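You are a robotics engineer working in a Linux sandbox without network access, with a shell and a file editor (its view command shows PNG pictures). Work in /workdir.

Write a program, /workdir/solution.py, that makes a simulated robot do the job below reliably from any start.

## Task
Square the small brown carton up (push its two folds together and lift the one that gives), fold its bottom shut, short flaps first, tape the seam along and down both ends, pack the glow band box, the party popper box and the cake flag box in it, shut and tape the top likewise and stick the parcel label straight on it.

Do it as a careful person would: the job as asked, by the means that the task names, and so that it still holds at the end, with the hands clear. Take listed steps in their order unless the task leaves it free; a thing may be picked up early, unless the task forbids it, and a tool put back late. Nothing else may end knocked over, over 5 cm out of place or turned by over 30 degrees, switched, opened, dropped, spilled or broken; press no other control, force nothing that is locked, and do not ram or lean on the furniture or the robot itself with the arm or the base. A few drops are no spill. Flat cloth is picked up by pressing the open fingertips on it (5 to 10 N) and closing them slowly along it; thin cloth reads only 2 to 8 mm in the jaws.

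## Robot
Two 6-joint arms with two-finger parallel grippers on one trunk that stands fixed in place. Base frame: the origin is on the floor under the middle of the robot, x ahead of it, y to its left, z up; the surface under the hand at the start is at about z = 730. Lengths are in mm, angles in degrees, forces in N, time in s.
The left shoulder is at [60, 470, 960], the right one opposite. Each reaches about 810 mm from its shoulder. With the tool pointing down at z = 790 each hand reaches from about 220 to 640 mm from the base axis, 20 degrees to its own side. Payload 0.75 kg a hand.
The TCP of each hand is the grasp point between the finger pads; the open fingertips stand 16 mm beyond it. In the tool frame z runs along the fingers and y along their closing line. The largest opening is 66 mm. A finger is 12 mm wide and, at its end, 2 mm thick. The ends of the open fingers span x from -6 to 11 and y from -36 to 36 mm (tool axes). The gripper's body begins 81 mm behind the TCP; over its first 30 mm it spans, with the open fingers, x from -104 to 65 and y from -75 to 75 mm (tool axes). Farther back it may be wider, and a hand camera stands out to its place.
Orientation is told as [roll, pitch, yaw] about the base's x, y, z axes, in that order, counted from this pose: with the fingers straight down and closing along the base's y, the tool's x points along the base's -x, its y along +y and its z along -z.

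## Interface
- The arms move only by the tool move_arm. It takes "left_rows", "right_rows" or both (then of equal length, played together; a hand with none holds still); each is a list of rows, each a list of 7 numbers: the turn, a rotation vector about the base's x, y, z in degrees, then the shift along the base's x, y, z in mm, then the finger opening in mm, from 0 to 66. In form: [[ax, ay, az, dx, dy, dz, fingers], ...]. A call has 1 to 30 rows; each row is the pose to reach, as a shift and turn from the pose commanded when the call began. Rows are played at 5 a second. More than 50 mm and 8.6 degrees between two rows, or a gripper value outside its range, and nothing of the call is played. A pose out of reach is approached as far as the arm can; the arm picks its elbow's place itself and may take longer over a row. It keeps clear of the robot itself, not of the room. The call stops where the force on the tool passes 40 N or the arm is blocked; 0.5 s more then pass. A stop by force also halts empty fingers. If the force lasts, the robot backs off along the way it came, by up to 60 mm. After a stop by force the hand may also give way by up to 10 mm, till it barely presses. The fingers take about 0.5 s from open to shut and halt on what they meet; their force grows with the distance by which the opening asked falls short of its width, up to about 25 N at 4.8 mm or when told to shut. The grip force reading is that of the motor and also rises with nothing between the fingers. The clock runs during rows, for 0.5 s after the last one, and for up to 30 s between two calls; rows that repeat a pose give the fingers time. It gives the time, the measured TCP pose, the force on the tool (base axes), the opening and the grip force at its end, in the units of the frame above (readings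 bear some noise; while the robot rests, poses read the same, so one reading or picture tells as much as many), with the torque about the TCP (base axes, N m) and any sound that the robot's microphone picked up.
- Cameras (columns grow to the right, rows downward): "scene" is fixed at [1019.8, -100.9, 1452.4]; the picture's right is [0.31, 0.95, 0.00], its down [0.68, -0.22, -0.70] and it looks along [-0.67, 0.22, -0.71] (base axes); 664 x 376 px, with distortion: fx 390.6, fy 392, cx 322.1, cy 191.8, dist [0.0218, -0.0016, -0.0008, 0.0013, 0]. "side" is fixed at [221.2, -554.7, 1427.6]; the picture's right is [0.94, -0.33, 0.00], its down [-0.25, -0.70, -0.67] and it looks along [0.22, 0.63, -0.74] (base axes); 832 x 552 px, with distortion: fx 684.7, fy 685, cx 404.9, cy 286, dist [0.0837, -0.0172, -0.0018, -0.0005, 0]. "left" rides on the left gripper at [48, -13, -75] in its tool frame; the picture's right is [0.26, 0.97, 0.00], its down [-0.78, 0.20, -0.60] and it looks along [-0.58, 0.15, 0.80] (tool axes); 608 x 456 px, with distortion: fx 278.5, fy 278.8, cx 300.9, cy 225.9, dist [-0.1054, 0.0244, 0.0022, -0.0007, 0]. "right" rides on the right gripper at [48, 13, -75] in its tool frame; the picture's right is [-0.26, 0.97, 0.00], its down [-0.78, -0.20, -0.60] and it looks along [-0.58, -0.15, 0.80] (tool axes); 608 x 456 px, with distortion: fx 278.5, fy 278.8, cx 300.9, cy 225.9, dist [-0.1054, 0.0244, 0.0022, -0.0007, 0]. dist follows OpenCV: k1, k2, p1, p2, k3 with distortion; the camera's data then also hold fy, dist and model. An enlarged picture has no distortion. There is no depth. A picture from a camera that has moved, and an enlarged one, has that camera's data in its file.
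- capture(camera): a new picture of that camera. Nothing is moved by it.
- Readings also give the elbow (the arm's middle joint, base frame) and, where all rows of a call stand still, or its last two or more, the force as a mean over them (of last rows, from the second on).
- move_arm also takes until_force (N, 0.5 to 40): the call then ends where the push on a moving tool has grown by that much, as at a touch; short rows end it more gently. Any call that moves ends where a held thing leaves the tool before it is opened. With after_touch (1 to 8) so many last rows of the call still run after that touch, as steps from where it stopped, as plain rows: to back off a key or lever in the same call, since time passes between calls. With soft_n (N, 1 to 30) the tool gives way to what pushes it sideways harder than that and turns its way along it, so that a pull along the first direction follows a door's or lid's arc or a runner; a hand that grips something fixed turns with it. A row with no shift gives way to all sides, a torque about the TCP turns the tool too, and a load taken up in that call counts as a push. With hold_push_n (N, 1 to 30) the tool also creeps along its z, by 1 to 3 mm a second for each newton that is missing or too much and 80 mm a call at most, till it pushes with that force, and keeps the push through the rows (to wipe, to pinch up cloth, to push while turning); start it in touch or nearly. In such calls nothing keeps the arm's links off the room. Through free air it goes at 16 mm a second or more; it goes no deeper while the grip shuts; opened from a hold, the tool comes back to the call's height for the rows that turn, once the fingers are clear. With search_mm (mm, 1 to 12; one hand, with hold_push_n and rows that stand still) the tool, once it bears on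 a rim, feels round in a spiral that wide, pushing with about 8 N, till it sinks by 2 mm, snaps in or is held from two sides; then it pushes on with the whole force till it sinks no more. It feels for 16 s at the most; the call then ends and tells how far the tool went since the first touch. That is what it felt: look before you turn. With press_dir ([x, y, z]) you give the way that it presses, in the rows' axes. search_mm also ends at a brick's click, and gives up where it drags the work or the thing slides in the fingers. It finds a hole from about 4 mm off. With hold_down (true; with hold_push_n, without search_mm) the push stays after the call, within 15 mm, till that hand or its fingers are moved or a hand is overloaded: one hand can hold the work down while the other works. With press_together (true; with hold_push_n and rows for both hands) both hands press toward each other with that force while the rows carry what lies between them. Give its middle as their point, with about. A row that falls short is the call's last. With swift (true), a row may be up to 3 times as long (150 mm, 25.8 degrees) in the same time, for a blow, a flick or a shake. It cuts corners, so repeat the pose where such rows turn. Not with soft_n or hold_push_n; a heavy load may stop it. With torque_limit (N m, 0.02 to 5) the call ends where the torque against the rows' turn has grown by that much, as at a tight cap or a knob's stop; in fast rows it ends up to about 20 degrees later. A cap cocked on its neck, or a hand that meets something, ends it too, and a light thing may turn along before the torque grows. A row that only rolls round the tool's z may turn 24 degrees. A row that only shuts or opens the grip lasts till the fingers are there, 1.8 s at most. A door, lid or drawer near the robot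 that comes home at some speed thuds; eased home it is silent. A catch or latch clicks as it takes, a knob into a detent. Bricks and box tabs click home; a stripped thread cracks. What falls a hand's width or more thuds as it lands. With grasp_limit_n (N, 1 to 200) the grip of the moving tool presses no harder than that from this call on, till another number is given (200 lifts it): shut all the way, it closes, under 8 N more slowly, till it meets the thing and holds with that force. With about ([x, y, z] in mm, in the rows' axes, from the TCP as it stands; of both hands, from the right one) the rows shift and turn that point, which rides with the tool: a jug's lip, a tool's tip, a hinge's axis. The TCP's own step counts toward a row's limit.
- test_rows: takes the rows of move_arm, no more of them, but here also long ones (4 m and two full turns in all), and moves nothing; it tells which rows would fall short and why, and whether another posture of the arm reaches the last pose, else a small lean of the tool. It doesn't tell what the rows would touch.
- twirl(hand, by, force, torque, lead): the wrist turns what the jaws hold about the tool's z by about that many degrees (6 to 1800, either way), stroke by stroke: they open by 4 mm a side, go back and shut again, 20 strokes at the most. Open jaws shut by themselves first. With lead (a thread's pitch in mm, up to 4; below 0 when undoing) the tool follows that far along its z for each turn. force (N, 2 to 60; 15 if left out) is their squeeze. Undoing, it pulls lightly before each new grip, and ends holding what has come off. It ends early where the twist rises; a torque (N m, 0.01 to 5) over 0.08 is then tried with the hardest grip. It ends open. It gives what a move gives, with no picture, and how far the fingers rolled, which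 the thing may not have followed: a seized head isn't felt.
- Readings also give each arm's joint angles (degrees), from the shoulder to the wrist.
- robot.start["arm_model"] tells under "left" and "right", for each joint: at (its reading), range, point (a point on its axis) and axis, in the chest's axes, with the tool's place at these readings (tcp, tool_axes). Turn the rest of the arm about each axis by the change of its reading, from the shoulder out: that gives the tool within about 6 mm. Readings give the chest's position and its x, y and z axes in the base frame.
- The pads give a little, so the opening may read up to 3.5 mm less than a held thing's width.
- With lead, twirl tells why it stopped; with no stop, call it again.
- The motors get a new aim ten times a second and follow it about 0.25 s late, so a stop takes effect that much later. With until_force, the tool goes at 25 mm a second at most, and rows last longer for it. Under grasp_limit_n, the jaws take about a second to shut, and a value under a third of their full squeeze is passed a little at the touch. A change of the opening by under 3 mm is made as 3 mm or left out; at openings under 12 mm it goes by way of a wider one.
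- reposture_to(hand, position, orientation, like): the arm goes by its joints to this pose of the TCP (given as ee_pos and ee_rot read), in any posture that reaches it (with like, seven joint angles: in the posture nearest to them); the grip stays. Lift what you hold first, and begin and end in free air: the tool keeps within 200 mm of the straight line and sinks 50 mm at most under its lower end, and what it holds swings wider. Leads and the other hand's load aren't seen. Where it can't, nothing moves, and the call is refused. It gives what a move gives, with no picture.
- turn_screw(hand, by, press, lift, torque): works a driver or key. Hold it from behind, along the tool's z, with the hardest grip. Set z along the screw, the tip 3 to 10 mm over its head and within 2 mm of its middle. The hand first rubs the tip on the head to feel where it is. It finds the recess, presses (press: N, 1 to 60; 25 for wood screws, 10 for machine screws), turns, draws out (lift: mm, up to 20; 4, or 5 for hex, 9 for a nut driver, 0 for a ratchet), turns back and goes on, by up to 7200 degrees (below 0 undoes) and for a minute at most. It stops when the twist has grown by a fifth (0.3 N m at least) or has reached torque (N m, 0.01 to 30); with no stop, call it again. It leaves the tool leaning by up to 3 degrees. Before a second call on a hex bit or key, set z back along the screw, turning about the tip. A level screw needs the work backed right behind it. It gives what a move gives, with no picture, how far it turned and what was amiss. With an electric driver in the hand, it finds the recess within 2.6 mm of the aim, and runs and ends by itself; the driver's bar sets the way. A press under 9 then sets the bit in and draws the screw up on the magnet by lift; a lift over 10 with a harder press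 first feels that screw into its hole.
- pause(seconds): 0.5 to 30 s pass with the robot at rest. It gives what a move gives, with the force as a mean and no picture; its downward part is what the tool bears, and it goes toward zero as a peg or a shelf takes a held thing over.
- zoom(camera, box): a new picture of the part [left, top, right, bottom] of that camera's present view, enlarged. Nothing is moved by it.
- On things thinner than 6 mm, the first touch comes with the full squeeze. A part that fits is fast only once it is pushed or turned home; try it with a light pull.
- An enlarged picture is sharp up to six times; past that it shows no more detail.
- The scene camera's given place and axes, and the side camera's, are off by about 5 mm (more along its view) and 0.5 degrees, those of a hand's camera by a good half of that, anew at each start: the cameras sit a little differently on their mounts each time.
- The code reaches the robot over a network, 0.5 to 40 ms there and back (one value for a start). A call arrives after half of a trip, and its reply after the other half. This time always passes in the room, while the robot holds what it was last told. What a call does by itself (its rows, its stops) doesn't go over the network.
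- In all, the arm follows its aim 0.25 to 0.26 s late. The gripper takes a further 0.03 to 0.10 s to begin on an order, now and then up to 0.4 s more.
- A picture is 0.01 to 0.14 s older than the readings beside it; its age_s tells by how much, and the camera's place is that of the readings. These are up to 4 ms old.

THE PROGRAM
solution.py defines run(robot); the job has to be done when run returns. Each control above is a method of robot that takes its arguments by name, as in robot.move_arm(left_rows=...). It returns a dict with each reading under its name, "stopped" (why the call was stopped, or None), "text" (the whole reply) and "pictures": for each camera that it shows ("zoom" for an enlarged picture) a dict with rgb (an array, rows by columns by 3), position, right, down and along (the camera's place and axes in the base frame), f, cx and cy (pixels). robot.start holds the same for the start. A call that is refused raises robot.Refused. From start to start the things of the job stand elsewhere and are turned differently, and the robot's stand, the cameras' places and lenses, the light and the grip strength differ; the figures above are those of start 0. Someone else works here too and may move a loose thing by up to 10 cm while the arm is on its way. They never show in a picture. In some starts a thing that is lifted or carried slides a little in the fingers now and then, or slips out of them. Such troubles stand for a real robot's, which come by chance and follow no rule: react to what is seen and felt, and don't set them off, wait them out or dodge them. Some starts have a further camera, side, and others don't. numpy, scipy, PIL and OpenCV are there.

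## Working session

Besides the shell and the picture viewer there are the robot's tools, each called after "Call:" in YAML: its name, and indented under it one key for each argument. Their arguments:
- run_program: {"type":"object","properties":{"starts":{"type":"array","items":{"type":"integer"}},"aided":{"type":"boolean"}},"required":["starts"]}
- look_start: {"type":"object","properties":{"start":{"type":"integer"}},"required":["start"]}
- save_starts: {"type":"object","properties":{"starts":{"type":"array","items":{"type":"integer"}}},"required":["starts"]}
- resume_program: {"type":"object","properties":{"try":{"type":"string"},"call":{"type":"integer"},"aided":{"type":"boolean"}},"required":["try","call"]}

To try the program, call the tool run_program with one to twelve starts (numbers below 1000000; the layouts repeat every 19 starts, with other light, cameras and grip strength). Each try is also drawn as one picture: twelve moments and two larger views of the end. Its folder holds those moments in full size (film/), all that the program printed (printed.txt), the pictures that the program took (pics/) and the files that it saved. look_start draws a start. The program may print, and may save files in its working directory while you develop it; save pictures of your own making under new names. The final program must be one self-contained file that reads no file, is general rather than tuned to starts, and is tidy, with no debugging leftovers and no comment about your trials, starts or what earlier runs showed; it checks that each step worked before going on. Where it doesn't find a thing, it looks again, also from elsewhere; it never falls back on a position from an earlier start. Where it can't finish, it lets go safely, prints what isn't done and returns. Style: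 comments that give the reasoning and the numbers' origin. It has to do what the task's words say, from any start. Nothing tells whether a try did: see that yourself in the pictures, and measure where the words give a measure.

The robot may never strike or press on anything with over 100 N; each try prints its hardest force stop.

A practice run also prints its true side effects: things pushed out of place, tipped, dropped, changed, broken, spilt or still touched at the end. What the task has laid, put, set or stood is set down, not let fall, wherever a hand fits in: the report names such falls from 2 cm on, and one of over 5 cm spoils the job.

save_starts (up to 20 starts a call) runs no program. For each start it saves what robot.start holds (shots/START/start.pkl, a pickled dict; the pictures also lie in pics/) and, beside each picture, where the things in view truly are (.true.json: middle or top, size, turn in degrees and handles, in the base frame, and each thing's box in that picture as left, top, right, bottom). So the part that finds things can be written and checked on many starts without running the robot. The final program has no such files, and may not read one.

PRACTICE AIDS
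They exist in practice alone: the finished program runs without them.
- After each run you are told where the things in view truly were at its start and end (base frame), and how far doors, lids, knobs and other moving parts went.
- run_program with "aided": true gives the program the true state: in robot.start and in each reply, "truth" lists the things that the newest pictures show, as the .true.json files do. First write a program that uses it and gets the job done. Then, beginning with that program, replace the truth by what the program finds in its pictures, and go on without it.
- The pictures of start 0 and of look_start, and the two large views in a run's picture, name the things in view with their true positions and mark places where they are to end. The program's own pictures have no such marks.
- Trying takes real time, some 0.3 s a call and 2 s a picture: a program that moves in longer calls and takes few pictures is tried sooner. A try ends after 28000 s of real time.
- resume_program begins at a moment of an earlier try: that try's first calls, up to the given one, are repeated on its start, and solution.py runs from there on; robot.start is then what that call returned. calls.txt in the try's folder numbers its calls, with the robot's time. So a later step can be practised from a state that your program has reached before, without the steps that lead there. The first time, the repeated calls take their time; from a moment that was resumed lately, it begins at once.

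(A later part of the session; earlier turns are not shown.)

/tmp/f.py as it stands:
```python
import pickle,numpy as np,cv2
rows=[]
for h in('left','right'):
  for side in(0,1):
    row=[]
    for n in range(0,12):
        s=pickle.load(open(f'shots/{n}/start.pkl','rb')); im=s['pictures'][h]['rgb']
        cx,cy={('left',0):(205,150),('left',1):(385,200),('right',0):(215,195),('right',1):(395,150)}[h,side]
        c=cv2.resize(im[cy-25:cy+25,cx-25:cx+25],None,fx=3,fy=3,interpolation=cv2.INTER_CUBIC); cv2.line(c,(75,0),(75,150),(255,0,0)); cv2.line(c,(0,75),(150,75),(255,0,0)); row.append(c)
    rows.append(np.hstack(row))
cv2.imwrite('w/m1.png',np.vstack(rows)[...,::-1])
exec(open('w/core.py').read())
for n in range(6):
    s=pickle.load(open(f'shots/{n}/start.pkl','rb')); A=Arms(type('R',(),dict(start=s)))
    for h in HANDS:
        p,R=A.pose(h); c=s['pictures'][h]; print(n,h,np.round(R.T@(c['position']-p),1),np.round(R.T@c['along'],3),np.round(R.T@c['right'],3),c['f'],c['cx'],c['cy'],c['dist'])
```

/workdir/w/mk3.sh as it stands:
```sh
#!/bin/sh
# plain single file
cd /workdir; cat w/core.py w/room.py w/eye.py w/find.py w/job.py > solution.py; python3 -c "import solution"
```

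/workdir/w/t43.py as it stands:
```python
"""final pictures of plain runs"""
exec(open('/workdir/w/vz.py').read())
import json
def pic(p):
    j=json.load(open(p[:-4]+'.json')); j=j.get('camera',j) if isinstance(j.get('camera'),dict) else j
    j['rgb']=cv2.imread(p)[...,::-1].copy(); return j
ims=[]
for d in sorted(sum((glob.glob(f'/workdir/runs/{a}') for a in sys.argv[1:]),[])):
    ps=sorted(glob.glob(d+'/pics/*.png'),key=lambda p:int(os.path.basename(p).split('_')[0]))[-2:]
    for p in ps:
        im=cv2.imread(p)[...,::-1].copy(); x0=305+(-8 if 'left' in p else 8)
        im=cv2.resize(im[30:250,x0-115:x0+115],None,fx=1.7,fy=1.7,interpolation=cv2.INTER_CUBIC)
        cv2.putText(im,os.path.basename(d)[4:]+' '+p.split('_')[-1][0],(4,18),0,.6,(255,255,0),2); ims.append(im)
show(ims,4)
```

Call:
run_program:
  starts: [1016,47,66,71]
  aided: true

```text
start 1016: the program ran to its end; ended at 198 s after 104 calls; force stops 0; side effects: none; picture: runs/119_start1016/film.png
truly, at the start (base frame, mm): small brown carton middle [394.0, 90.0, 732.0], turned -87.0 degrees; glow band box middle [338.0, -221.0, 757.0], turned 3.0 degrees; small brown carton inside top [349.0, 88.0, 808.0], turned -87.0 degrees; party popper box middle [470.0, 355.0, 760.0], turned 80.0 degrees; cake flag box middle [554.0, 340.0, 755.0], turned 80.0 degrees; parcel label middle [357.0, 375.0, 814.0], turned 80.0 degrees; label feeder middle [331.0, 379.0, 776.0], turned 80.0 degrees; order board middle [430.0, 362.0, 734.0], turned 80.0 degrees; small brown carton back bottom flap middle [312.0, -63.0, 741.0], turned to 0.0 degrees (shut 90.0, open 0.0); small brown carton back wall middle [400.0, -59.0, 741.0], turned to 178.0 degrees (shut 90.0, open 0.0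); yellow birthday t-shirt middle [350.0, 619.0, 758.0], its own corners (two of the hem, then the upper outer ends) [[287.0, 637.0, 732.0], [316.0, 550.0, 732.0], [346.0, 523.0, 731.0], [306.0, 701.0, 731.0]], the middle of its top edge [450.0, 598.0, 732.0], 20% lying open; small brown carton front bottom flap middle [305.0, 86.0, 732.0], turned to 0.0 degrees (shut 90.0, open 0.0); small brown carton left bottom flap middle [307.0, 122.0, 738.0], turned to 0.0 degrees (shut 90.0, open 0.0); small brown carton back top flap middle [489.0, -55.0, 741.0], turned to 0.0 degrees (shut 90.0, open 0.0); small brown carton left wall middle [392.0, 126.0, 738.0], turned to 2.0 degrees (shut 90.0, open 0.0); small brown carton front top flap middle [482.0, 94.0, 732.0], turned to 0.0 degrees (shut 90.0, open 0.0)
truly, at the end (base frame, mm): small brown carton middle [255.0, 16.0, 856.0], turned -97.0 degrees; glow band box middle [338.0, -221.0, 757.0], turned 3.0 degrees; small brown carton inside top [331.0, 7.0, 901.0], turned -97.0 degrees; party popper box middle [470.0, 355.0, 760.0], turned 80.0 degrees; cake flag box middle [554.0, 340.0, 755.0], turned 80.0 degrees; parcel label middle [357.0, 375.0, 814.0], turned 80.0 degrees; small brown carton right bottom flap middle [317.0, -107.0, 941.0], turned to -0.0 degrees (shut 90.0, open 0.0); small brown carton left bottom flap middle [344.0, 115.0, 941.0], turned to -0.0 degrees (shut 90.0, open 0.0); small brown carton front bottom flap middle [255.0, 16.0, 945.0], turned to 0.0 degrees (shut 90.0, open 0.0); small brown carton back bottom flap middle [407.0, -8.0, 945.0], turned to 0.0 degrees (shut 90.0, open 0.0); small brown carton right wall middle [317.0, -107.0, 856.0], turned to 88.0 degrees (shut 90.0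, open 0.0); small brown carton left wall middle [344.0, 115.0, 856.0], turned to 88.0 degrees (shut 90.0, open 0.0); small brown carton back wall middle [407.0, -8.0, 856.0], turned to 92.0 degrees (shut 90.0, open 0.0); red tape gun middle [404.0, -337.0, 768.0], turned 3.0 degrees; small brown carton right top flap middle [317.0, -107.0, 772.0], turned to -0.0 degrees (shut 90.0, open 0.0); small brown carton left top flap middle [344.0, 115.0, 772.0], turned to -0.0 degrees (shut 90.0, open 0.0)
truly, parts that move: small brown carton back bottom flap turns from 90 (shut) to 0 (open) degrees: 0 at the start, 0 to 0 on the way, 0 at the end; small brown carton back wall turns from 90 (shut) to 0 (open) degrees: 178 at the start, 47.6 to 178 on the way, 92 at the end; small brown carton front bottom flap turns from 90 (shut) to 0 (open) degrees: 0 at the start, 0 to 0 on the way, 0 at the end; small brown carton left bottom flap turns from 90 (shut) to 0 (open) degrees: 0 at the start, 0 to 0 on the way, -0 at the end; small brown carton back top flap turns from 90 (shut) to 0 (open) degrees: 0 at the start, 0 to 0.2 on the way, 0.2 at the end; small brown carton left wall turns from 90 (shut) to 0 (open) degrees: 2 at the start, 2 to 132.4 on the way, 88 at the end; small brown carton front top flap turns from 90 (shut) to 0 (open) degrees: 0 at the start, 0 to 0.5 on the way, 0.5 at the end; small brown carton left top flap turns from 90 (shut) to 0 (open) degrees: 0 at the start, 0 to 0 on the way, -0 at the end

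start 47: the program ran to its end; ended at 209 s after 113 calls; force stops 0; side effects: none; picture: runs/119_start47/film.png
truly, at the start (base frame, mm): small brown carton middle [394.0, 90.0, 732.0], turned -87.0 degrees; glow band box middle [338.0, -221.0, 757.0], turned 3.0 degrees; small brown carton inside top [349.0, 88.0, 808.0], turned -87.0 degrees; party popper box middle [470.0, 355.0, 760.0], turned 80.0 degrees; cake flag box middle [554.0, 340.0, 755.0], turned 80.0 degrees; parcel label middle [357.0, 375.0, 814.0], turned 80.0 degrees; small brown carton back bottom flap middle [312.0, -63.0, 741.0], turned to 0.0 degrees (shut 90.0, open 0.0); small brown carton front bottom flap middle [305.0, 86.0, 732.0], turned to 0.0 degrees (shut 90.0, open 0.0); small brown carton left bottom flap middle [307.0, 122.0, 738.0], turned to 0.0 degrees (shut 90.0, open 0.0); small brown carton back wall middle [400.0, -59.0, 741.0], turned to 178.0 degrees (shut 90.0, open 0.0); small brown carton right wall middle [402.0, -95.0, 734.0], turned to 2.0 degrees (shut 90.0, open 0.0); small brown carton left wall middle [392.0, 126.0, 738.0], turned to 2.0 degrees (shut 90.0, open 0.0); label feeder middle [331.0, 379.0, 776.0], turned 80.0 degrees; order board middle [430.0, 362.0, 734.0], turned 80.0 degrees; small brown carton back top flap middle [489.0, -55.0, 741.0], turned to 0.0 degrees (shut 90.0, open 0.0); small brown carton front top flap middle [482.0, 94.0, 732.0], turned to 0.0 degrees (shut 90.0, open 0.0)
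truly, at the end (base frame, mm): small brown carton middle [256.0, 13.0, 856.0], turned -99.0 degrees; glow band box middle [338.0, -221.0, 757.0], turned 3.0 degrees; small brown carton inside top [332.0, 2.0, 901.0], turned -99.0 degrees; party popper box middle [470.0, 355.0, 760.0], turned 80.0 degrees; cake flag box middle [554.0, 340.0, 755.0], turned 80.0 degrees; parcel label middle [357.0, 375.0, 814.0], turned 80.0 degrees; small brown carton right bottom flap middle [315.0, -108.0, 941.0], turned to -0.0 degrees (shut 90.0, open 0.0); small brown carton left bottom flap middle [349.0, 113.0, 941.0], turned to 0.0 degrees (shut 90.0, open 0.0); small brown carton front bottom flap middle [256.0, 13.0, 945.0], turned to 0.0 degrees (shut 90.0, open 0.0); small brown carton back bottom flap middle [408.0, -9.0, 945.0], turned to 0.0 degrees (shut 90.0, open 0.0); small brown carton right wall middle [316.0, -108.0, 856.0], turned to 90.1 degrees (shut 90.0, open 0.0); small brown carton left wall middle [349.0, 113.0, 856.0], turned to 90.1 degrees (shut 90.0, open 0.0); small brown carton back wall middle [408.0, -9.0, 856.0], turned to 89.9 degrees (shut 90.0, open 0.0); red tape gun middle [404.0, -337.0, 768.0], turned 3.0 degrees; small brown carton right top flap middle [315.0, -108.0, 772.0], turned to -0.0 degrees (shut 90.0, open 0.0); small brown carton left top flap middle [349.0, 113.0, 772.0], turned to 0.0 degrees (shut 90.0, open 0.0)
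truly, parts that move: small brown carton back bottom flap turns from 90 (shut) to 0 (open) degrees: 0 at the start, 0 to 0 on the way, 0 at the end; small brown carton front bottom flap turns from 90 (shut) to 0 (open) degrees: 0 at the start, 0 to 0 on the way, 0 at the end; small brown carton left bottom flap turns from 90 (shut) to 0 (open) degrees: 0 at the start, 0 to 0 on the way, 0 at the end; small brown carton back wall turns from 90 (shut) to 0 (open) degrees: 178 at the start, 45 to 178 on the way, 89.9 at the end; small brown carton right wall turns from 90 (shut) to 0 (open) degrees: 2 at the start, 2 to 135 on the way, 90.1 at the end; small brown carton left wall turns from 90 (shut) to 0 (open) degrees: 2 at the start, 2 to 135 on the way, 90.1 at the end; small brown carton back top flap turns from 90 (shut) to 0 (open) degrees: 0 at the start, 0 to 0.4 on the way, 0.4 at the end; small brown carton front top flap turns from 90 (shut) to 0 (open) degrees: 0 at the start, 0 to 0.7 on the way, 0.4 at the end

start 66: the program ran to its end; ended at 207 s after 113 calls; force stops 0; side effects: none; picture: runs/119_start66/film.png
truly, at the start (base frame, mm): small brown carton middle [394.0, 90.0, 732.0], turned -87.0 degrees; glow band box middle [338.0, -221.0, 757.0], turned 3.0 degrees; small brown carton inside top [349.0, 88.0, 808.0], turned -87.0 degrees; party popper box middle [470.0, 355.0, 760.0], turned 80.0 degrees; cake flag box middle [554.0, 340.0, 755.0], turned 80.0 degrees; parcel label middle [357.0, 375.0, 814.0], turned 80.0 degrees; small brown carton back bottom flap middle [312.0, -63.0, 741.0], turned to 0.0 degrees (shut 90.0, open 0.0); small brown carton right bottom flap middle [317.0, -98.0, 734.0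], turned to -0.0 degrees (shut 90.0, open 0.0); label feeder middle [331.0, 379.0, 776.0], turned 80.0 degrees; small brown carton back wall middle [400.0, -59.0, 741.0], turned to 178.0 degrees (shut 90.0, open 0.0); small brown carton right wall middle [402.0, -95.0, 734.0], turned to 2.0 degrees (shut 90.0, open 0.0); small brown carton front bottom flap middle [305.0, 86.0, 732.0], turned to 0.0 degrees (shut 90.0, open 0.0); small brown carton left bottom flap middle [307.0, 122.0, 738.0], turned to 0.0 degrees (shut 90.0, open 0.0); order board middle [430.0, 362.0, 734.0], turned 80.0 degrees; small brown carton left wall middle [392.0, 126.0, 738.0], turned to 2.0 degrees (shut 90.0, open 0.0); small brown carton back top flap middle [489.0, -55.0, 741.0], turned to 0.0 degrees (shut 90.0, open 0.0)
truly, at the end (base frame, mm): small brown carton middle [257.0, 15.0, 856.0], turned -97.0 degrees; glow band box middle [338.0, -221.0, 757.0], turned 3.0 degrees; small brown carton inside top [333.0, 5.0, 901.0], turned -97.0 degrees; party popper box middle [470.0, 355.0, 760.0], turned 80.0 degrees; cake flag box middle [554.0, 340.0, 755.0], turned 80.0 degrees; parcel label middle [357.0, 375.0, 814.0], turned 80.0 degrees; small brown carton right bottom flap middle [318.0, -108.0, 941.0], turned to -0.0 degrees (shut 90.0, open 0.0); small brown carton left bottom flap middle [348.0, 114.0, 941.0], turned to -0.0 degrees (shut 90.0, open 0.0); small brown carton front bottom flap middle [257.0, 15.0, 945.0], turned to 0.0 degrees (shut 90.0, open 0.0); small brown carton back bottom flap middle [409.0, -9.0, 945.0], turned to 0.0 degrees (shut 90.0, open 0.0); small brown carton right wall middle [318.0, -108.0, 856.0], turned to 88.3 degrees (shut 90.0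, open 0.0); small brown carton left wall middle [348.0, 114.0, 856.0], turned to 88.3 degrees (shut 90.0, open 0.0); small brown carton back wall middle [409.0, -9.0, 856.0], turned to 91.7 degrees (shut 90.0, open 0.0); red tape gun middle [404.0, -337.0, 768.0], turned 3.0 degrees; small brown carton right top flap middle [318.0, -108.0, 772.0], turned to 0.0 degrees (shut 90.0, open 0.0); small brown carton left top flap middle [348.0, 114.0, 772.0], turned to -0.0 degrees (shut 90.0, open 0.0)
truly, parts that move: small brown carton back bottom flap turns from 90 (shut) to 0 (open) degrees: 0 at the start, 0 to 0 on the way, 0 at the end; small brown carton right bottom flap turns from 90 (shut) to 0 (open) degrees: -0 at the start, -0 to -0 on the way, -0 at the end; small brown carton back wall turns from 90 (shut) to 0 (open) degrees: 178 at the start, 45.1 to 178 on the way, 91.7 at the end; small brown carton right wall turns from 90 (shut) to 0 (open) degrees: 2 at the start, 2 to 135 on the way, 88.3 at the end; small brown carton front bottom flap turns from 90 (shut) to 0 (open) degrees: 0 at the start, 0 to 0 on the way, 0 at the end; small brown carton left bottom flap turns from 90 (shut) to 0 (open) degrees: 0 at the start, 0 to 0 on the way, -0 at the end; small brown carton left wall turns from 90 (shut) to 0 (open) degrees: 2 at the start, 2 to 135 on the way, 88.3 at the end; small brown carton back top flap turns from 90 (shut) to 0 (open) degrees: 0 at the start, 0 to 0.7 on the way, 0.7 at the end

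start 71: the program ran to its end; ended at 200 s after 106 calls; force stops 0; side effects: none; picture: runs/119_start71/film.png
truly, at the start (base frame, mm): small brown carton middle [367.0, 78.0, 732.0], turned -103.0 degrees; glow band box middle [343.0, -260.0, 757.0], turned 0.0 degrees; small brown carton inside top [324.0, 88.0, 808.0], turned -103.0 degrees; party popper box middle [361.0, 373.0, 760.0], turned -102.0 degrees; cake flag box middle [278.0, 391.0, 755.0], turned -102.0 degrees; parcel label middle [474.0, 350.0, 814.0], turned -102.0 degrees; small brown carton back wall middle [334.0, -68.0, 741.0], turned to 178.0 degrees (shut 90.0, open 0.0); label feeder middle [499.0, 344.0, 776.0], turned -102.0 degrees; order board middle [401.0, 365.0, 734.0], turned -102.0 degrees; small brown carton back top flap middle [421.0, -88.0, 741.0], turned to 0.0 degrees (shut 90.0, open 0.0); small brown carton back bottom flap middle [247.0, -49.0, 741.0], turned to 0.0 degrees (shut 90.0, open 0.0); small brown carton left wall middle [375.0, 112.0, 738.0], turned to 2.0 degrees (shut 90.0, open 0.0); small brown carton front top flap middle [454.0, 58.0, 732.0], turned to 0.0 degrees (shut 90.0, open 0.0); small brown carton front bottom flap middle [280.0, 97.0, 732.0], turned to 0.0 degrees (shut 90.0, open 0.0); small brown carton left top flap middle [458.0, 93.0, 738.0], turned to 0.0 degrees (shut 90.0, open 0.0); small brown carton left bottom flap middle [292.0, 131.0, 738.0], turned to 0.0 degrees (shut 90.0, open 0.0)
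truly, at the end (base frame, mm): small brown carton middle [261.0, 12.0, 856.0], turned -99.0 degrees; glow band box middle [343.0, -260.0, 757.0], turned 0.0 degrees; small brown carton inside top [336.0, 0.0, 901.0], turned -99.0 degrees; party popper box middle [361.0, 373.0, 760.0], turned -102.0 degrees; cake flag box middle [278.0, 391.0, 755.0], turned -102.0 degrees; parcel label middle [474.0, 350.0, 814.0], turned -102.0 degrees; small brown carton right bottom flap middle [319.0, -111.0, 941.0], turned to -0.0 degrees (shut 90.0, open 0.0); small brown carton left bottom flap middle [354.0, 110.0, 941.0], turned to 0.0 degrees (shut 90.0, open 0.0); small brown carton front bottom flap middle [261.0, 12.0, 945.0], turned to 0.1 degrees (shut 90.0, open 0.0); small brown carton back bottom flap middle [412.0, -13.0, 945.0], turned to 0.0 degrees (shut 90.0, open 0.0); small brown carton right wall middle [319.0, -111.0, 856.0], turned to 89.7 degrees (shut 90.0, open 0.0); small brown carton left wall middle [354.0, 110.0, 856.0], turned to 89.7 degrees (shut 90.0, open 0.0); small brown carton back wall middle [412.0, -13.0, 856.0], turned to 90.3 degrees (shut 90.0, open 0.0); small brown carton right top flap middle [319.0, -111.0, 772.0], turned to -0.0 degrees (shut 90.0, open 0.0); red tape gun middle [402.0, -379.0, 768.0], turned 0.0 degrees; small brown carton left top flap middle [354.0, 110.0, 772.0], turned to 0.0 degrees (shut 90.0, open 0.0)
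truly, parts that move: small brown carton back wall turns from 90 (shut) to 0 (open) degrees: 178 at the start, 45.8 to 178 on the way, 90.3 at the end; small brown carton back top flap turns from 90 (shut) to 0 (open) degrees: 0 at the start, 0 to 0.8 on the way, 0.8 at the end; small brown carton back bottom flap turns from 90 (shut) to 0 (open) degrees: 0 at the start, 0 to 0 on the way, 0 at the end; small brown carton left wall turns from 90 (shut) to 0 (open) degrees: 2 at the start, 2 to 134.2 on the way, 89.7 at the end; small brown carton front top flap turns from 90 (shut) to 0 (open) degrees: 0 at the start, 0 to 0.5 on the way, 0.2 at the end; small brown carton front bottom flap turns from 90 (shut) to 0 (open) degrees: 0 at the start, 0 to 0.1 on the way, 0.1 at the end; small brown carton left top flap turns from 90 (shut) to 0 (open) degrees: 0 at the start, 0 to 0 on the way, 0 at the end; small brown carton left bottom flap turns from 90 (shut) to 0 (open) degrees: 0 at the start, 0 to 0 on the way, 0 at the end
```

```bash
cd /workdir && for s in 1016 47 66 71; do grep -E "TROUBLE|carton v" runs/119_start$s/log.txt | sed -E 's/.*true //; s/\[[-0,1]*\] ?([0-9]+s)?$//' | tr '\n' ';'; echo; done; w/mk3.sh; awk 'length>120' solution.py; cp solution.py w/bak/solution_119.py; for f in job room find; do cp w/$f.py w/bak/${f}_119.py; done; python3 w/t43.py '115_start101[34578]'
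```

```text
[397.9,15.1] az 93.0 sh 2 ;[427.5,42.3] az 85.0 sh 2 ;[420.6,6.9] az 83.0 sh 81 ;[330.8,4.1] az 83.0 sh 88 ;
[397.9,15.1] az 93.0 sh 2 ;[426.2,39.5] az 84.0 sh 2 ;[431.2,44.5] az 84.0 sh 2 ;[425,10.9] az 82.0 sh 84 ;[331.8,1.1] az 81.0 sh 90 ;
[397.9,15.1] az 93.0 sh 2 ;[425.2,39.5] az 84.0 sh 2 ;[430.5,44.3] az 85.0 sh 2 ;[431.4,6.5] az 85.0 sh 85 ;[332.9,3.4] az 83.0 sh 88 ;
[350.1,5] az 77.0 sh 2 ;[361.5,34.3] az 95.0 sh 2 ;[362.7,-1.3] az 95.0 sh 84 ;[336.7,-0.4] az 81.0 sh 90 ;
```

View /workdir/w/m1.png

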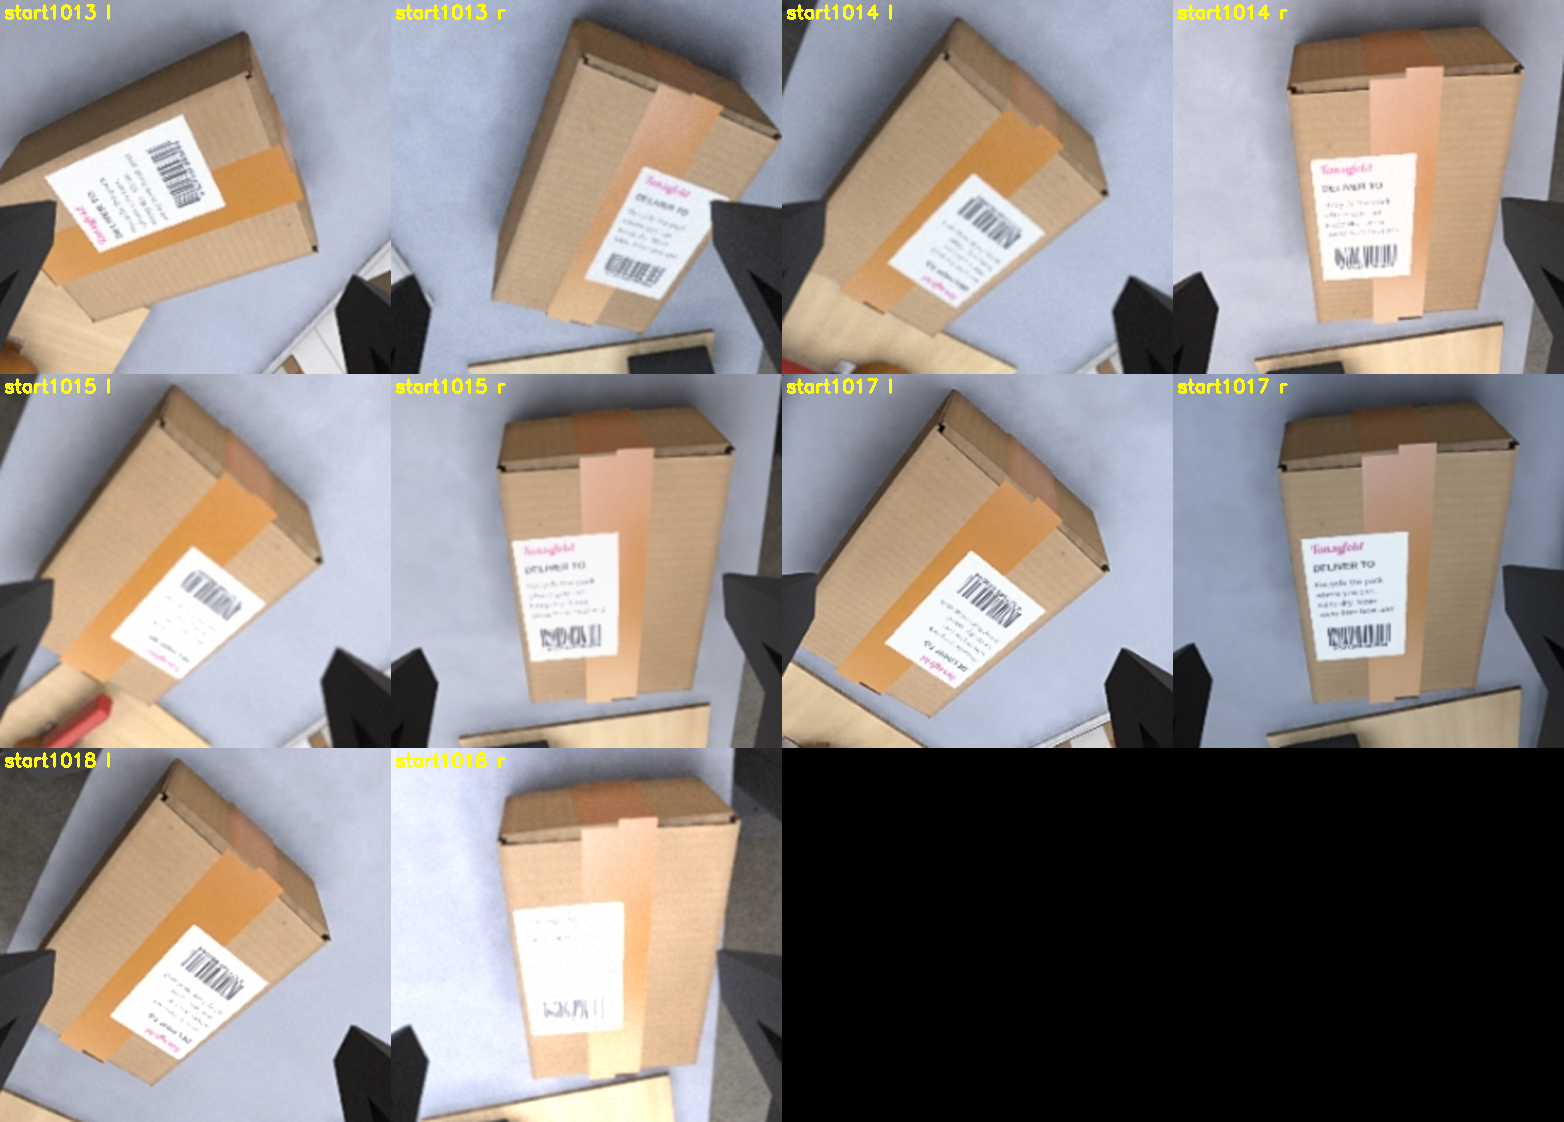

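Call:
run_program:
  starts: [1019,1020,1021,1022,1023,1035]

```text
start 1019: the program ran to its end; ended at 1235 s after 654 calls; force stops 0; side effects: none; picture: runs/120_start1019/film.png
truly, at the start (base frame, mm): small brown carton middle [398.0, 81.0, 732.0], turned -99.0 degrees; glow band box middle [364.0, -234.0, 757.0], turned -7.0 degrees; small brown carton inside top [354.0, 88.0, 808.0], turned -99.0 degrees; party popper box middle [386.0, 363.0, 760.0], turned -100.0 degrees; cake flag box middle [303.0, 378.0, 755.0], turned -100.0 degrees; parcel label middle [499.0, 343.0, 814.0], turned -100.0 degrees; order board middle [426.0, 356.0, 734.0], turned -100.0 degrees; label feeder middle [525.0, 338.0, 776.0], turned -100.0 degrees; small brown carton back bottom flap middle [286.0, -53.0, 741.0], turned to 0.0 degrees (shut 90.0, open 0.0); yellow birthday t-shirt middle [350.0, 619.0, 758.0], its own corners (two of the hem, then the upper outer ends) [[287.0, 637.0, 732.0], [316.0, 550.0, 732.0], [346.0, 523.0, 731.0], [306.0, 701.0, 731.0]], the middle of its top edge [450.0, 598.0, 732.0], 20% lying open; small brown carton back wall middle [374.0, -67.0, 741.0], turned to 178.0 degrees (shut 90.0, open 0.0); small brown carton front bottom flap middle [310.0, 95.0, 732.0], turned to 0.0 degrees (shut 90.0, open 0.0); small brown carton left bottom flap middle [320.0, 129.0, 738.0], turned to 0.0 degrees (shut 90.0, open 0.0); small brown carton left wall middle [404.0, 116.0, 738.0], turned to 2.0 degrees (shut 90.0, open 0.0); small brown carton back top flap middle [462.0, -81.0, 741.0], turned to 0.0 degrees (shut 90.0, open 0.0); small brown carton front top flap middle [486.0, 67.0, 732.0], turned to 0.0 degrees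 (shut 90.0, open 0.0)
truly, at the end (base frame, mm): small brown carton middle [425.0, -1.0, 782.0], turned -96.0 degrees; glow band box middle [302.0, 11.0, 755.0], turned -102.0 degrees; small brown carton inside top [349.0, 8.0, 738.0], turned -96.0 degrees; party popper box middle [369.0, -51.0, 758.0], turned 84.0 degrees; cake flag box middle [375.0, 60.0, 753.0], turned 85.0 degrees; parcel label middle [380.0, 1.0, 835.0], turned 174.0 degrees; small brown carton left top flap middle [358.0, 78.0, 829.0], turned to 90.0 degrees (shut 90.0, open 0.0); small brown carton right top flap middle [339.0, -68.0, 829.0], turned to 90.0 degrees (shut 90.0, open 0.0); small brown carton back top flap middle [310.0, 6.0, 833.0], turned to 90.3 degrees (shut 90.0, open 0.0); small brown carton front top flap middle [387.0, 4.0, 833.0], turned to 90.3 degrees (shut 90.0, open 0.0); small brown carton left wall middle [361.0, 116.0, 782.0], turned to 87.4 degrees (shut 90.0, open 0.0); small brown carton right wall middle [336.0, -107.0, 782.0], turned to 87.4 degrees (shut 90.0, open 0.0); small brown carton back wall middle [272.0, 10.0, 782.0], turned to 92.6 degrees (shut 90.0, open 0.0); small brown carton left bottom flap middle [358.0, 78.0, 735.0], turned to 89.7 degrees (shut 90.0, open 0.0); small brown carton back bottom flap middle [310.0, 6.0, 732.0], turned to 90.0 degrees (shut 90.0, open 0.0); red tape gun middle [407.0, -359.0, 768.0], turned -6.0 degrees
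truly, parts that move: small brown carton back bottom flap turns from 90 (shut) to 0 (open) degrees: 0 at the start, 0 to 90.3 on the way, 90 at the end; small brown carton back wall turns from 90 (shut) to 0 (open) degrees: 178 at the start, 45 to 178 on the way, 92.6 at the end; small brown carton front bottom flap turns from 90 (shut) to 0 (open) degrees: 0 at the start, 0 to 90.3 on the way, 90 at the end; small brown carton left bottom flap turns from 90 (shut) to 0 (open) degrees: 0 at the start, 0 to 126.7 on the way, 89.7 at the end; small brown carton left wall turns from 90 (shut) to 0 (open) degrees: 2 at the start, 2 to 135 on the way, 87.4 at the end; small brown carton back top flap turns from 90 (shut) to 0 (open) degrees: 0 at the start, -22 to 90.3 on the way, 90.3 at the end; small brown carton front top flap turns from 90 (shut) to 0 (open) degrees: 0 at the start, -21.6 to 90.3 on the way, 90.3 at the end; small brown carton right top flap turns from 90 (shut) to 0 (open) degrees: -0 at the start, -1.6 to 119.5 on the way, 90 at the end
The parcel is packed, taped and labelled.

start 1020: the program ran to its end; ended at 1280 s after 674 calls; force stops 0; side effects: none; picture: runs/120_start1020/film.png
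truly, at the start (base frame, mm): small brown carton middle [369.0, 97.0, 732.0], turned -74.0 degrees; glow band box middle [378.0, -231.0, 757.0], turned -1.0 degrees; small brown carton inside top [326.0, 85.0, 808.0], turned -74.0 degrees; party popper box middle [416.0, 338.0, 760.0], turned -82.0 degrees; cake flag box middle [331.0, 326.0, 755.0], turned -82.0 degrees; parcel label middle [530.0, 353.0, 814.0], turned -82.0 degrees; small brown carton back bottom flap middle [324.0, -72.0, 741.0], turned to 0.0 degrees (shut 90.0, open 0.0); small brown carton right bottom flap middle [338.0, -104.0, 734.0], turned to -0.0 degrees (shut 90.0, open 0.0); small brown carton front bottom flap middle [284.0, 73.0, 732.0], turned to 0.0 degrees (shut 90.0, open 0.0); small brown carton back wall middle [410.0, -48.0, 741.0], turned to 178.0 degrees (shut 90.0, open 0.0); small brown carton left bottom flap middle [278.0, 107.0, 738.0], turned to 0.0 degrees (shut 90.0, open 0.0); small brown carton right wall middle [419.0, -82.0, 734.0], turned to 2.0 degrees (shut 90.0, open 0.0); small brown carton left wall middle [360.0, 131.0, 738.0], turned to 2.0 degrees (shut 90.0, open 0.0); small brown carton back top flap middle [495.0, -23.0, 741.0], turned to 0.0 degrees (shut 90.0, open 0.0); small brown carton right top flap middle [501.0, -58.0, 734.0], turned to -0.0 degrees (shut 90.0, open 0.0); small brown carton front top flap middle [455.0, 121.0, 732.0], turned to 0.0 degrees (shut 90.0, open 0.0)
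truly, at the end (base frame, mm): small brown carton middle [441.0, 3.0, 782.0], turned -91.0 degrees; glow band box middle [315.0, 7.0, 755.0], turned -96.0 degrees; small brown carton inside top [364.0, 5.0, 738.0], turned -91.0 degrees; party popper box middle [387.0, -50.0, 758.0], turned 90.0 degrees; cake flag box middle [386.0, 63.0, 753.0], turned 89.0 degrees; parcel label middle [398.0, -2.0, 835.0], turned 180.0 degrees; small brown carton right top flap middle [361.0, -72.0, 829.0], turned to 90.0 degrees (shut 90.0, open 0.0); small brown carton left top flap middle [367.0, 76.0, 829.0], turned to 90.0 degrees (shut 90.0, open 0.0); small brown carton back top flap middle [325.0, 0.0, 833.0], turned to 90.3 degrees (shut 90.0, open 0.0); small brown carton front top flap middle [402.0, 4.0, 833.0], turned to 90.3 degrees (shut 90.0, open 0.0); small brown carton right wall middle [362.0, -110.0, 782.0], turned to 87.6 degrees (shut 90.0, open 0.0); small brown carton left wall middle [366.0, 114.0, 782.0], turned to 87.6 degrees (shut 90.0, open 0.0); small brown carton back wall middle [287.0, 0.0, 782.0], turned to 92.4 degrees (shut 90.0, open 0.0); small brown carton right bottom flap middle [361.0, -72.0, 735.0], turned to 89.7 degrees (shut 90.0, open 0.0); small brown carton left bottom flap middle [367.0, 76.0, 735.0], turned to 89.7 degrees (shut 90.0, open 0.0); small brown carton back bottom flap middle [325.0, 0.0, 732.0], turned to 90.0 degrees (shut 90.0, open 0.0)
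truly, parts that move: small brown carton back bottom flap turns from 90 (shut) to 0 (open) degrees: 0 at the start, 0 to 90.3 on the way, 90 at the end; small brown carton right bottom flap turns from 90 (shut) to 0 (open) degrees: -0 at the start, -0 to 126.4 on the way, 89.7 at the end; small brown carton front bottom flap turns from 90 (shut) to 0 (open) degrees: 0 at the start, 0 to 90.3 on the way, 90 at the end; small brown carton back wall turns from 90 (shut) to 0 (open) degrees: 178 at the start, 45.6 to 178 on the way, 92.4 at the end; small brown carton left bottom flap turns from 90 (shut) to 0 (open) degrees: 0 at the start, 0 to 131.5 on the way, 89.7 at the end; small brown carton right wall turns from 90 (shut) to 0 (open) degrees: 2 at the start, 2 to 134.4 on the way, 87.6 at the end; small brown carton left wall turns from 90 (shut) to 0 (open) degrees: 2 at the start, 2 to 134.4 on the way, 87.6 at the end; small brown carton back top flap turns from 90 (shut) to 0 (open) degrees: 0 at the start, -24.4 to 90.3 on the way, 90.3 at the end
The parcel is packed, taped and labelled.

start 1021: the program ran to its end; ended at 1266 s after 664 calls; force stops 0; side effects: none; picture: runs/120_start1021/film.png
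truly, at the start (base frame, mm): small brown carton middle [367.0, 78.0, 732.0], turned -103.0 degrees; glow band box middle [343.0, -260.0, 757.0], turned 0.0 degrees; small brown carton inside top [324.0, 88.0, 808.0], turned -103.0 degrees; party popper box middle [361.0, 373.0, 760.0], turned -102.0 degrees; cake flag box middle [278.0, 391.0, 755.0], turned -102.0 degrees; parcel label middle [474.0, 350.0, 814.0], turned -102.0 degrees; small brown carton back bottom flap middle [247.0, -49.0, 741.0], turned to 0.0 degrees (shut 90.0, open 0.0); small brown carton back wall middle [334.0, -68.0, 741.0], turned to 178.0 degrees (shut 90.0, open 0.0); small brown carton front bottom flap middle [280.0, 97.0, 732.0], turned to 0.0 degrees (shut 90.0, open 0.0); small brown carton left bottom flap middle [292.0, 131.0, 738.0], turned to 0.0 degrees (shut 90.0, open 0.0); small brown carton left wall middle [375.0, 112.0, 738.0], turned to 2.0 degrees (shut 90.0, open 0.0); small brown carton back top flap middle [421.0, -88.0, 741.0], turned to 0.0 degrees (shut 90.0, open 0.0); small brown carton front top flap middle [454.0, 58.0, 732.0], turned to 0.0 degrees (shut 90.0, open 0.0); small brown carton left top flap middle [458.0, 93.0, 738.0], turned to 0.0 degrees (shut 90.0, open 0.0); label feeder middle [499.0, 344.0, 776.0], turned -102.0 degrees; order board middle [401.0, 365.0, 734.0], turned -102.0 degrees
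truly, at the end (base frame, mm): small brown carton middle [434.0, -7.0, 782.0], turned -97.0 degrees; glow band box middle [317.0, 9.0, 755.0], turned -103.0 degrees; small brown carton inside top [358.0, 3.0, 738.0], turned -97.0 degrees; party popper box middle [375.0, -56.0, 758.0], turned 86.0 degrees; cake flag box middle [386.0, 54.0, 753.0], turned 83.0 degrees; parcel label middle [389.0, 3.0, 835.0], turned 173.0 degrees; small brown carton right top flap middle [347.0, -72.0, 829.0], turned to 90.0 degrees (shut 90.0, open 0.0); small brown carton left top flap middle [368.0, 73.0, 829.0], turned to 90.0 degrees (shut 90.0, open 0.0); small brown carton front top flap middle [396.0, -2.0, 833.0], turned to 90.3 degrees (shut 90.0, open 0.0); small brown carton back top flap middle [319.0, 3.0, 833.0], turned to 90.2 degrees (shut 90.0, open 0.0); small brown carton right wall middle [343.0, -110.0, 782.0], turned to 88.1 degrees (shut 90.0, open 0.0); small brown carton left wall middle [371.0, 111.0, 782.0], turned to 88.1 degrees (shut 90.0, open 0.0); small brown carton back wall middle [281.0, 8.0, 782.0], turned to 91.9 degrees (shut 90.0, open 0.0); small brown carton left bottom flap middle [368.0, 73.0, 735.0], turned to 89.7 degrees (shut 90.0, open 0.0); small brown carton front bottom flap middle [396.0, -2.0, 732.0], turned to 90.0 degrees (shut 90.0, open 0.0); small brown carton back bottom flap middle [319.0, 3.0, 732.0], turned to 90.0 degrees (shut 90.0, open 0.0)
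truly, parts that move: small brown carton back bottom flap turns from 90 (shut) to 0 (open) degrees: 0 at the start, 0 to 90.3 on the way, 90 at the end; small brown carton back wall turns from 90 (shut) to 0 (open) degrees: 178 at the start, 45.2 to 178 on the way, 91.9 at the end; small brown carton front bottom flap turns from 90 (shut) to 0 (open) degrees: 0 at the start, 0 to 90.3 on the way, 90 at the end; small brown carton left bottom flap turns from 90 (shut) to 0 (open) degrees: 0 at the start, 0 to 129.1 on the way, 89.7 at the end; small brown carton left wall turns from 90 (shut) to 0 (open) degrees: 2 at the start, 2 to 134.8 on the way, 88.1 at the end; small brown carton back top flap turns from 90 (shut) to 0 (open) degrees: 0 at the start, -21.8 to 90.3 on the way, 90.2 at the end; small brown carton front top flap turns from 90 (shut) to 0 (open) degrees: 0 at the start, -23.3 to 90.3 on the way, 90.3 at the end; small brown carton left top flap turns from 90 (shut) to 0 (open) degrees: 0 at the start, -2.6 to 116.2 on the way, 90 at the end
The parcel is packed, taped and labelled.

start 1022: the program ran to its end; ended at 1210 s after 641 calls; force stops 0; side effects: none; picture: runs/120_start1022/film.png
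truly, at the start (base frame, mm): small brown carton middle [408.0, 101.0, 732.0], turned -81.0 degrees; glow band box middle [487.0, -285.0, 757.0], turned -86.0 degrees; small brown carton inside top [364.0, 95.0, 808.0], turned -81.0 degrees; party popper box middle [362.0, 362.0, 760.0], turned -95.0 degrees; cake flag box middle [277.0, 369.0, 755.0], turned -95.0 degrees; parcel label middle [476.0, 352.0, 814.0], turned -95.0 degrees; small brown carton back bottom flap middle [342.0, -60.0, 741.0], turned to 0.0 degrees (shut 90.0, open 0.0); label feeder middle [502.0, 350.0, 776.0], turned -95.0 degrees; small brown carton back wall middle [430.0, -47.0, 741.0], turned to 178.0 degrees (shut 90.0, open 0.0); order board middle [401.0, 358.0, 734.0], turned -95.0 degrees; small brown carton front bottom flap middle [320.0, 88.0, 732.0], turned to 0.0 degrees (shut 90.0, open 0.0); small brown carton back top flap middle [518.0, -34.0, 741.0], turned to 0.0 degrees (shut 90.0, open 0.0); small brown carton left bottom flap middle [319.0, 123.0, 738.0], turned to 0.0 degrees (shut 90.0, open 0.0); small brown carton left wall middle [403.0, 136.0, 738.0], turned to 2.0 degrees (shut 90.0, open 0.0); small brown carton front top flap middle [496.0, 114.0, 732.0], turned to 0.0 degrees (shut 90.0, open 0.0); small brown carton left top flap middle [487.0, 149.0, 738.0], turned to 0.0 degrees (shut 90.0, open 0.0)
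truly, at the end (base frame, mm): small brown carton middle [429.0, 3.0, 782.0], turned -96.0 degrees; glow band box middle [304.0, 15.0, 755.0], turned 82.0 degrees; small brown carton inside top [352.0, 11.0, 738.0], turned -96.0 degrees; party popper box middle [369.0, -48.0, 758.0], turned 85.0 degrees; cake flag box middle [379.0, 68.0, 753.0], turned 85.0 degrees; parcel label middle [385.0, 2.0, 835.0], turned 174.0 degrees; small brown carton left top flap middle [361.0, 81.0, 829.0], turned to 90.0 degrees (shut 90.0, open 0.0); small brown carton right top flap middle [342.0, -65.0, 829.0], turned to 90.0 degrees (shut 90.0, open 0.0); small brown carton back top flap middle [313.0, 9.0, 833.0], turned to 90.3 degrees (shut 90.0, open 0.0); small brown carton front top flap middle [391.0, 7.0, 833.0], turned to 90.3 degrees (shut 90.0, open 0.0); small brown carton left wall middle [364.0, 119.0, 782.0], turned to 87.4 degrees (shut 90.0, open 0.0); small brown carton right wall middle [340.0, -103.0, 782.0], turned to 87.4 degrees (shut 90.0, open 0.0); small brown carton back wall middle [275.0, 13.0, 782.0], turned to 92.6 degrees (shut 90.0, open 0.0); small brown carton left bottom flap middle [362.0, 81.0, 735.0], turned to 89.7 degrees (shut 90.0, open 0.0); small brown carton back bottom flap middle [313.0, 9.0, 732.0], turned to 90.0 degrees (shut 90.0, open 0.0); small brown carton front bottom flap middle [391.0, 7.0, 732.0], turned to 90.0 degrees (shut 90.0, open 0.0)
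truly, parts that move: small brown carton back bottom flap turns from 90 (shut) to 0 (open) degrees: 0 at the start, 0 to 90.3 on the way, 90 at the end; small brown carton back wall turns from 90 (shut) to 0 (open) degrees: 178 at the start, 45 to 178 on the way, 92.6 at the end; small brown carton front bottom flap turns from 90 (shut) to 0 (open) degrees: 0 at the start, 0 to 90.3 on the way, 90 at the end; small brown carton back top flap turns from 90 (shut) to 0 (open) degrees: 0 at the start, -23.4 to 90.3 on the way, 90.3 at the end; small brown carton left bottom flap turns from 90 (shut) to 0 (open) degrees: 0 at the start, 0 to 130.5 on the way, 89.7 at the end; small brown carton left wall turns from 90 (shut) to 0 (open) degrees: 2 at the start, 2 to 135 on the way, 87.4 at the end; small brown carton front top flap turns from 90 (shut) to 0 (open) degrees: 0 at the start, -22.4 to 90.3 on the way, 90.3 at the end; small brown carton left top flap turns from 90 (shut) to 0 (open) degrees: 0 at the start, -0.4 to 115.8 on the way, 90 at the end
The parcel is packed, taped and labelled.

start 1023: the program ran to its end; ended at 1514 s after 790 calls; force stops 1, the hardest at 40 N; side effects: none; picture: runs/120_start1023/film.png
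truly, at the start (base frame, mm): small brown carton middle [379.0, 49.0, 732.0], turned -92.0 degrees; glow band box middle [347.0, -260.0, 757.0], turned -5.0 degrees; small brown carton inside top [334.0, 50.0, 808.0], turned -92.0 degrees; party popper box middle [469.0, 315.0, 760.0], turned 84.0 degrees; cake flag box middle [553.0, 306.0, 755.0], turned 84.0 degrees; parcel label middle [355.0, 327.0, 814.0], turned 84.0 degrees; small brown carton back wall middle [374.0, -101.0, 741.0], turned to 178.0 degrees (shut 90.0, open 0.0); label feeder middle [329.0, 329.0, 776.0], turned 84.0 degrees; small brown carton back bottom flap middle [285.0, -98.0, 741.0], turned to 0.0 degrees (shut 90.0, open 0.0); small brown carton back top flap middle [463.0, -104.0, 741.0], turned to 0.0 degrees (shut 90.0, open 0.0); small brown carton front bottom flap middle [290.0, 51.0, 732.0], turned to 0.0 degrees (shut 90.0, open 0.0); small brown carton left wall middle [380.0, 84.0, 738.0], turned to 2.0 degrees (shut 90.0, open 0.0); small brown carton left bottom flap middle [295.0, 86.0, 738.0], turned to 0.0 degrees (shut 90.0, open 0.0); small brown carton right top flap middle [458.0, -139.0, 734.0], turned to -0.0 degrees (shut 90.0, open 0.0); small brown carton front top flap middle [468.0, 46.0, 732.0], turned to 0.0 degrees (shut 90.0, open 0.0); small brown carton left top flap middle [465.0, 81.0, 738.0], turned to 0.0 degrees (shut 90.0, open 0.0)
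truly, at the end (base frame, mm): small brown carton middle [437.0, -48.0, 782.0], turned -120.0 degrees; glow band box middle [329.0, 10.0, 755.0], turned -121.0 degrees; small brown carton inside top [370.0, -10.0, 738.0], turned -120.0 degrees; party popper box middle [364.0, -70.0, 758.0], turned -119.0 degrees; cake flag box middle [416.0, 31.0, 753.0], turned -118.0 degrees; parcel label middle [338.0, 2.0, 835.0], turned 150.0 degrees; small brown carton right top flap middle [331.0, -75.0, 829.0], turned to 89.9 degrees (shut 90.0, open 0.0); small brown carton left top flap middle [407.0, 51.0, 829.0], turned to 89.9 degrees (shut 90.0, open 0.0); small brown carton front top flap middle [404.0, -29.0, 833.0], turned to 90.2 degrees (shut 90.0, open 0.0); small brown carton back top flap middle [334.0, 4.0, 833.0], turned to 90.3 degrees (shut 90.0, open 0.0); small brown carton right wall middle [313.0, -109.0, 782.0], turned to 87.6 degrees (shut 90.0, open 0.0); small brown carton left wall middle [424.0, 85.0, 782.0], turned to 87.6 degrees (shut 90.0, open 0.0); small brown carton back wall middle [301.0, 24.0, 782.0], turned to 92.4 degrees (shut 90.0, open 0.0); label feeder middle [329.0, 329.0, 776.0], turned 84.0 degrees; small brown carton left bottom flap middle [407.0, 51.0, 735.0], turned to 89.7 degrees (shut 90.0, open 0.0); small brown carton front bottom flap middle [404.0, -29.0, 732.0], turned to 90.0 degrees (shut 90.0, open 0.0)
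truly, parts that move: small brown carton back wall turns from 90 (shut) to 0 (open) degrees: 178 at the start, 45.1 to 178 on the way, 92.4 at the end; small brown carton back bottom flap turns from 90 (shut) to 0 (open) degrees: 0 at the start, 0 to 90.3 on the way, 90 at the end; small brown carton back top flap turns from 90 (shut) to 0 (open) degrees: 0 at the start, -21.8 to 90.3 on the way, 90.3 at the end; small brown carton front bottom flap turns from 90 (shut) to 0 (open) degrees: 0 at the start, 0 to 90.3 on the way, 90 at the end; small brown carton left wall turns from 90 (shut) to 0 (open) degrees: 2 at the start, 2 to 134.9 on the way, 87.6 at the end; small brown carton left bottom flap turns from 90 (shut) to 0 (open) degrees: 0 at the start, 0 to 128 on the way, 89.7 at the end; small brown carton right top flap turns from 90 (shut) to 0 (open) degrees: -0 at the start, -0.5 to 126.3 on the way, 89.9 at the end; small brown carton front top flap turns from 90 (shut) to 0 (open) degrees: 0 at the start, -22.7 to 90.3 on the way, 90.2 at the end
Trouble with packing the glow band box: the glow band box is not where it was
Trouble with taping the rest of the top: stopped in row 3 (right hand): the force on the tool passed its limit at 40 N (the readings are from after the stop); the commanded pose is now the measured one
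Trouble with taping the rest of the top: right hand out of reach, approached as far as the arm can: row 1 (row 1: the arm can't take that pose from this posture; short by 0.0 mm and 3.0 degrees)
The parcel is packed, taped and labelled.

start 1035: the program ran to its end; ended at 1268 s after 675 calls; force stops 0; side effects: none; picture: runs/120_start1035/film.png
truly, at the start (base frame, mm): small brown carton middle [394.0, 91.0, 732.0], turned -87.0 degrees; glow band box middle [338.0, -221.0, 757.0], turned 3.0 degrees; small brown carton inside top [349.0, 89.0, 808.0], turned -87.0 degrees; party popper box middle [470.0, 355.0, 760.0], turned 80.0 degrees; cake flag box middle [553.0, 340.0, 755.0], turned 80.0 degrees; parcel label middle [356.0, 375.0, 814.0], turned 80.0 degrees; label feeder middle [331.0, 379.0, 776.0], turned 80.0 degrees; order board middle [430.0, 362.0, 734.0], turned 80.0 degrees; small brown carton back bottom flap middle [312.0, -63.0, 741.0], turned to 0.0 degrees (shut 90.0, open 0.0); small brown carton left bottom flap middle [307.0, 122.0, 738.0], turned to 0.0 degrees (shut 90.0, open 0.0); small brown carton left wall middle [392.0, 126.0, 738.0], turned to 2.0 degrees (shut 90.0, open 0.0); small brown carton right bottom flap middle [317.0, -98.0, 734.0], turned to -0.0 degrees (shut 90.0, open 0.0); small brown carton back wall middle [400.0, -59.0, 741.0], turned to 178.0 degrees (shut 90.0, open 0.0); small brown carton front bottom flap middle [305.0, 87.0, 732.0], turned to 0.0 degrees (shut 90.0, open 0.0); small brown carton right wall middle [402.0, -94.0, 734.0], turned to 2.0 degrees (shut 90.0, open 0.0); small brown carton left top flap middle [477.0, 130.0, 738.0], turned to 0.0 degrees (shut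 90.0, open 0.0)
truly, at the end (base frame, mm): small brown carton middle [427.0, -66.0, 782.0], turned -134.0 degrees; glow band box middle [339.0, 16.0, 755.0], turned -136.0 degrees; small brown carton inside top [371.0, -13.0, 738.0], turned -134.0 degrees; party popper box middle [351.0, -72.0, 758.0], turned -131.0 degrees; cake flag box middle [425.0, 11.0, 753.0], turned -132.0 degrees; parcel label middle [347.0, 11.0, 835.0], turned 136.0 degrees; small brown carton front top flap middle [399.0, -39.0, 833.0], turned to 90.2 degrees (shut 90.0, open 0.0); small brown carton right top flap middle [317.0, -67.0, 829.0], turned to 89.9 degrees (shut 90.0, open 0.0); small brown carton back top flap middle [339.0, 10.0, 833.0], turned to 90.0 degrees (shut 90.0, open 0.0); small brown carton left top flap middle [421.0, 37.0, 829.0], turned to 89.9 degrees (shut 90.0, open 0.0); small brown carton back wall middle [311.0, 36.0, 782.0], turned to 92.5 degrees (shut 90.0, open 0.0); small brown carton right wall middle [292.0, -96.0, 782.0], turned to 87.5 degrees (shut 90.0, open 0.0); small brown carton left wall middle [446.0, 66.0, 782.0], turned to 87.5 degrees (shut 90.0, open 0.0); red tape gun middle [405.0, -336.0, 768.0], turned 4.0 degrees; small brown carton right bottom flap middle [317.0, -67.0, 735.0], turned to 89.7 degrees (shut 90.0, open 0.0); small brown carton front bottom flap middle [399.0, -39.0, 732.0], turned to 90.0 degrees (shut 90.0, open 0.0)
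truly, parts that move: small brown carton back bottom flap turns from 90 (shut) to 0 (open) degrees: 0 at the start, 0 to 90.3 on the way, 90 at the end; small brown carton left bottom flap turns from 90 (shut) to 0 (open) degrees: 0 at the start, 0 to 125.5 on the way, 89.7 at the end; small brown carton left wall turns from 90 (shut) to 0 (open) degrees: 2 at the start, 2 to 134.8 on the way, 87.5 at the end; small brown carton right bottom flap turns from 90 (shut) to 0 (open) degrees: -0 at the start, -0 to 117.7 on the way, 89.7 at the end; small brown carton back wall turns from 90 (shut) to 0 (open) degrees: 178 at the start, 45.2 to 178 on the way, 92.5 at the end; small brown carton front bottom flap turns from 90 (shut) to 0 (open) degrees: 0 at the start, 0 to 90.3 on the way, 90 at the end; small brown carton right wall turns from 90 (shut) to 0 (open) degrees: 2 at the start, 2 to 134.8 on the way, 87.5 at the end; small brown carton left top flap turns from 90 (shut) to 0 (open) degrees: 0 at the start, -1.4 to 113.6 on the way, 89.9 at the end
The parcel is packed, taped and labelled.
```

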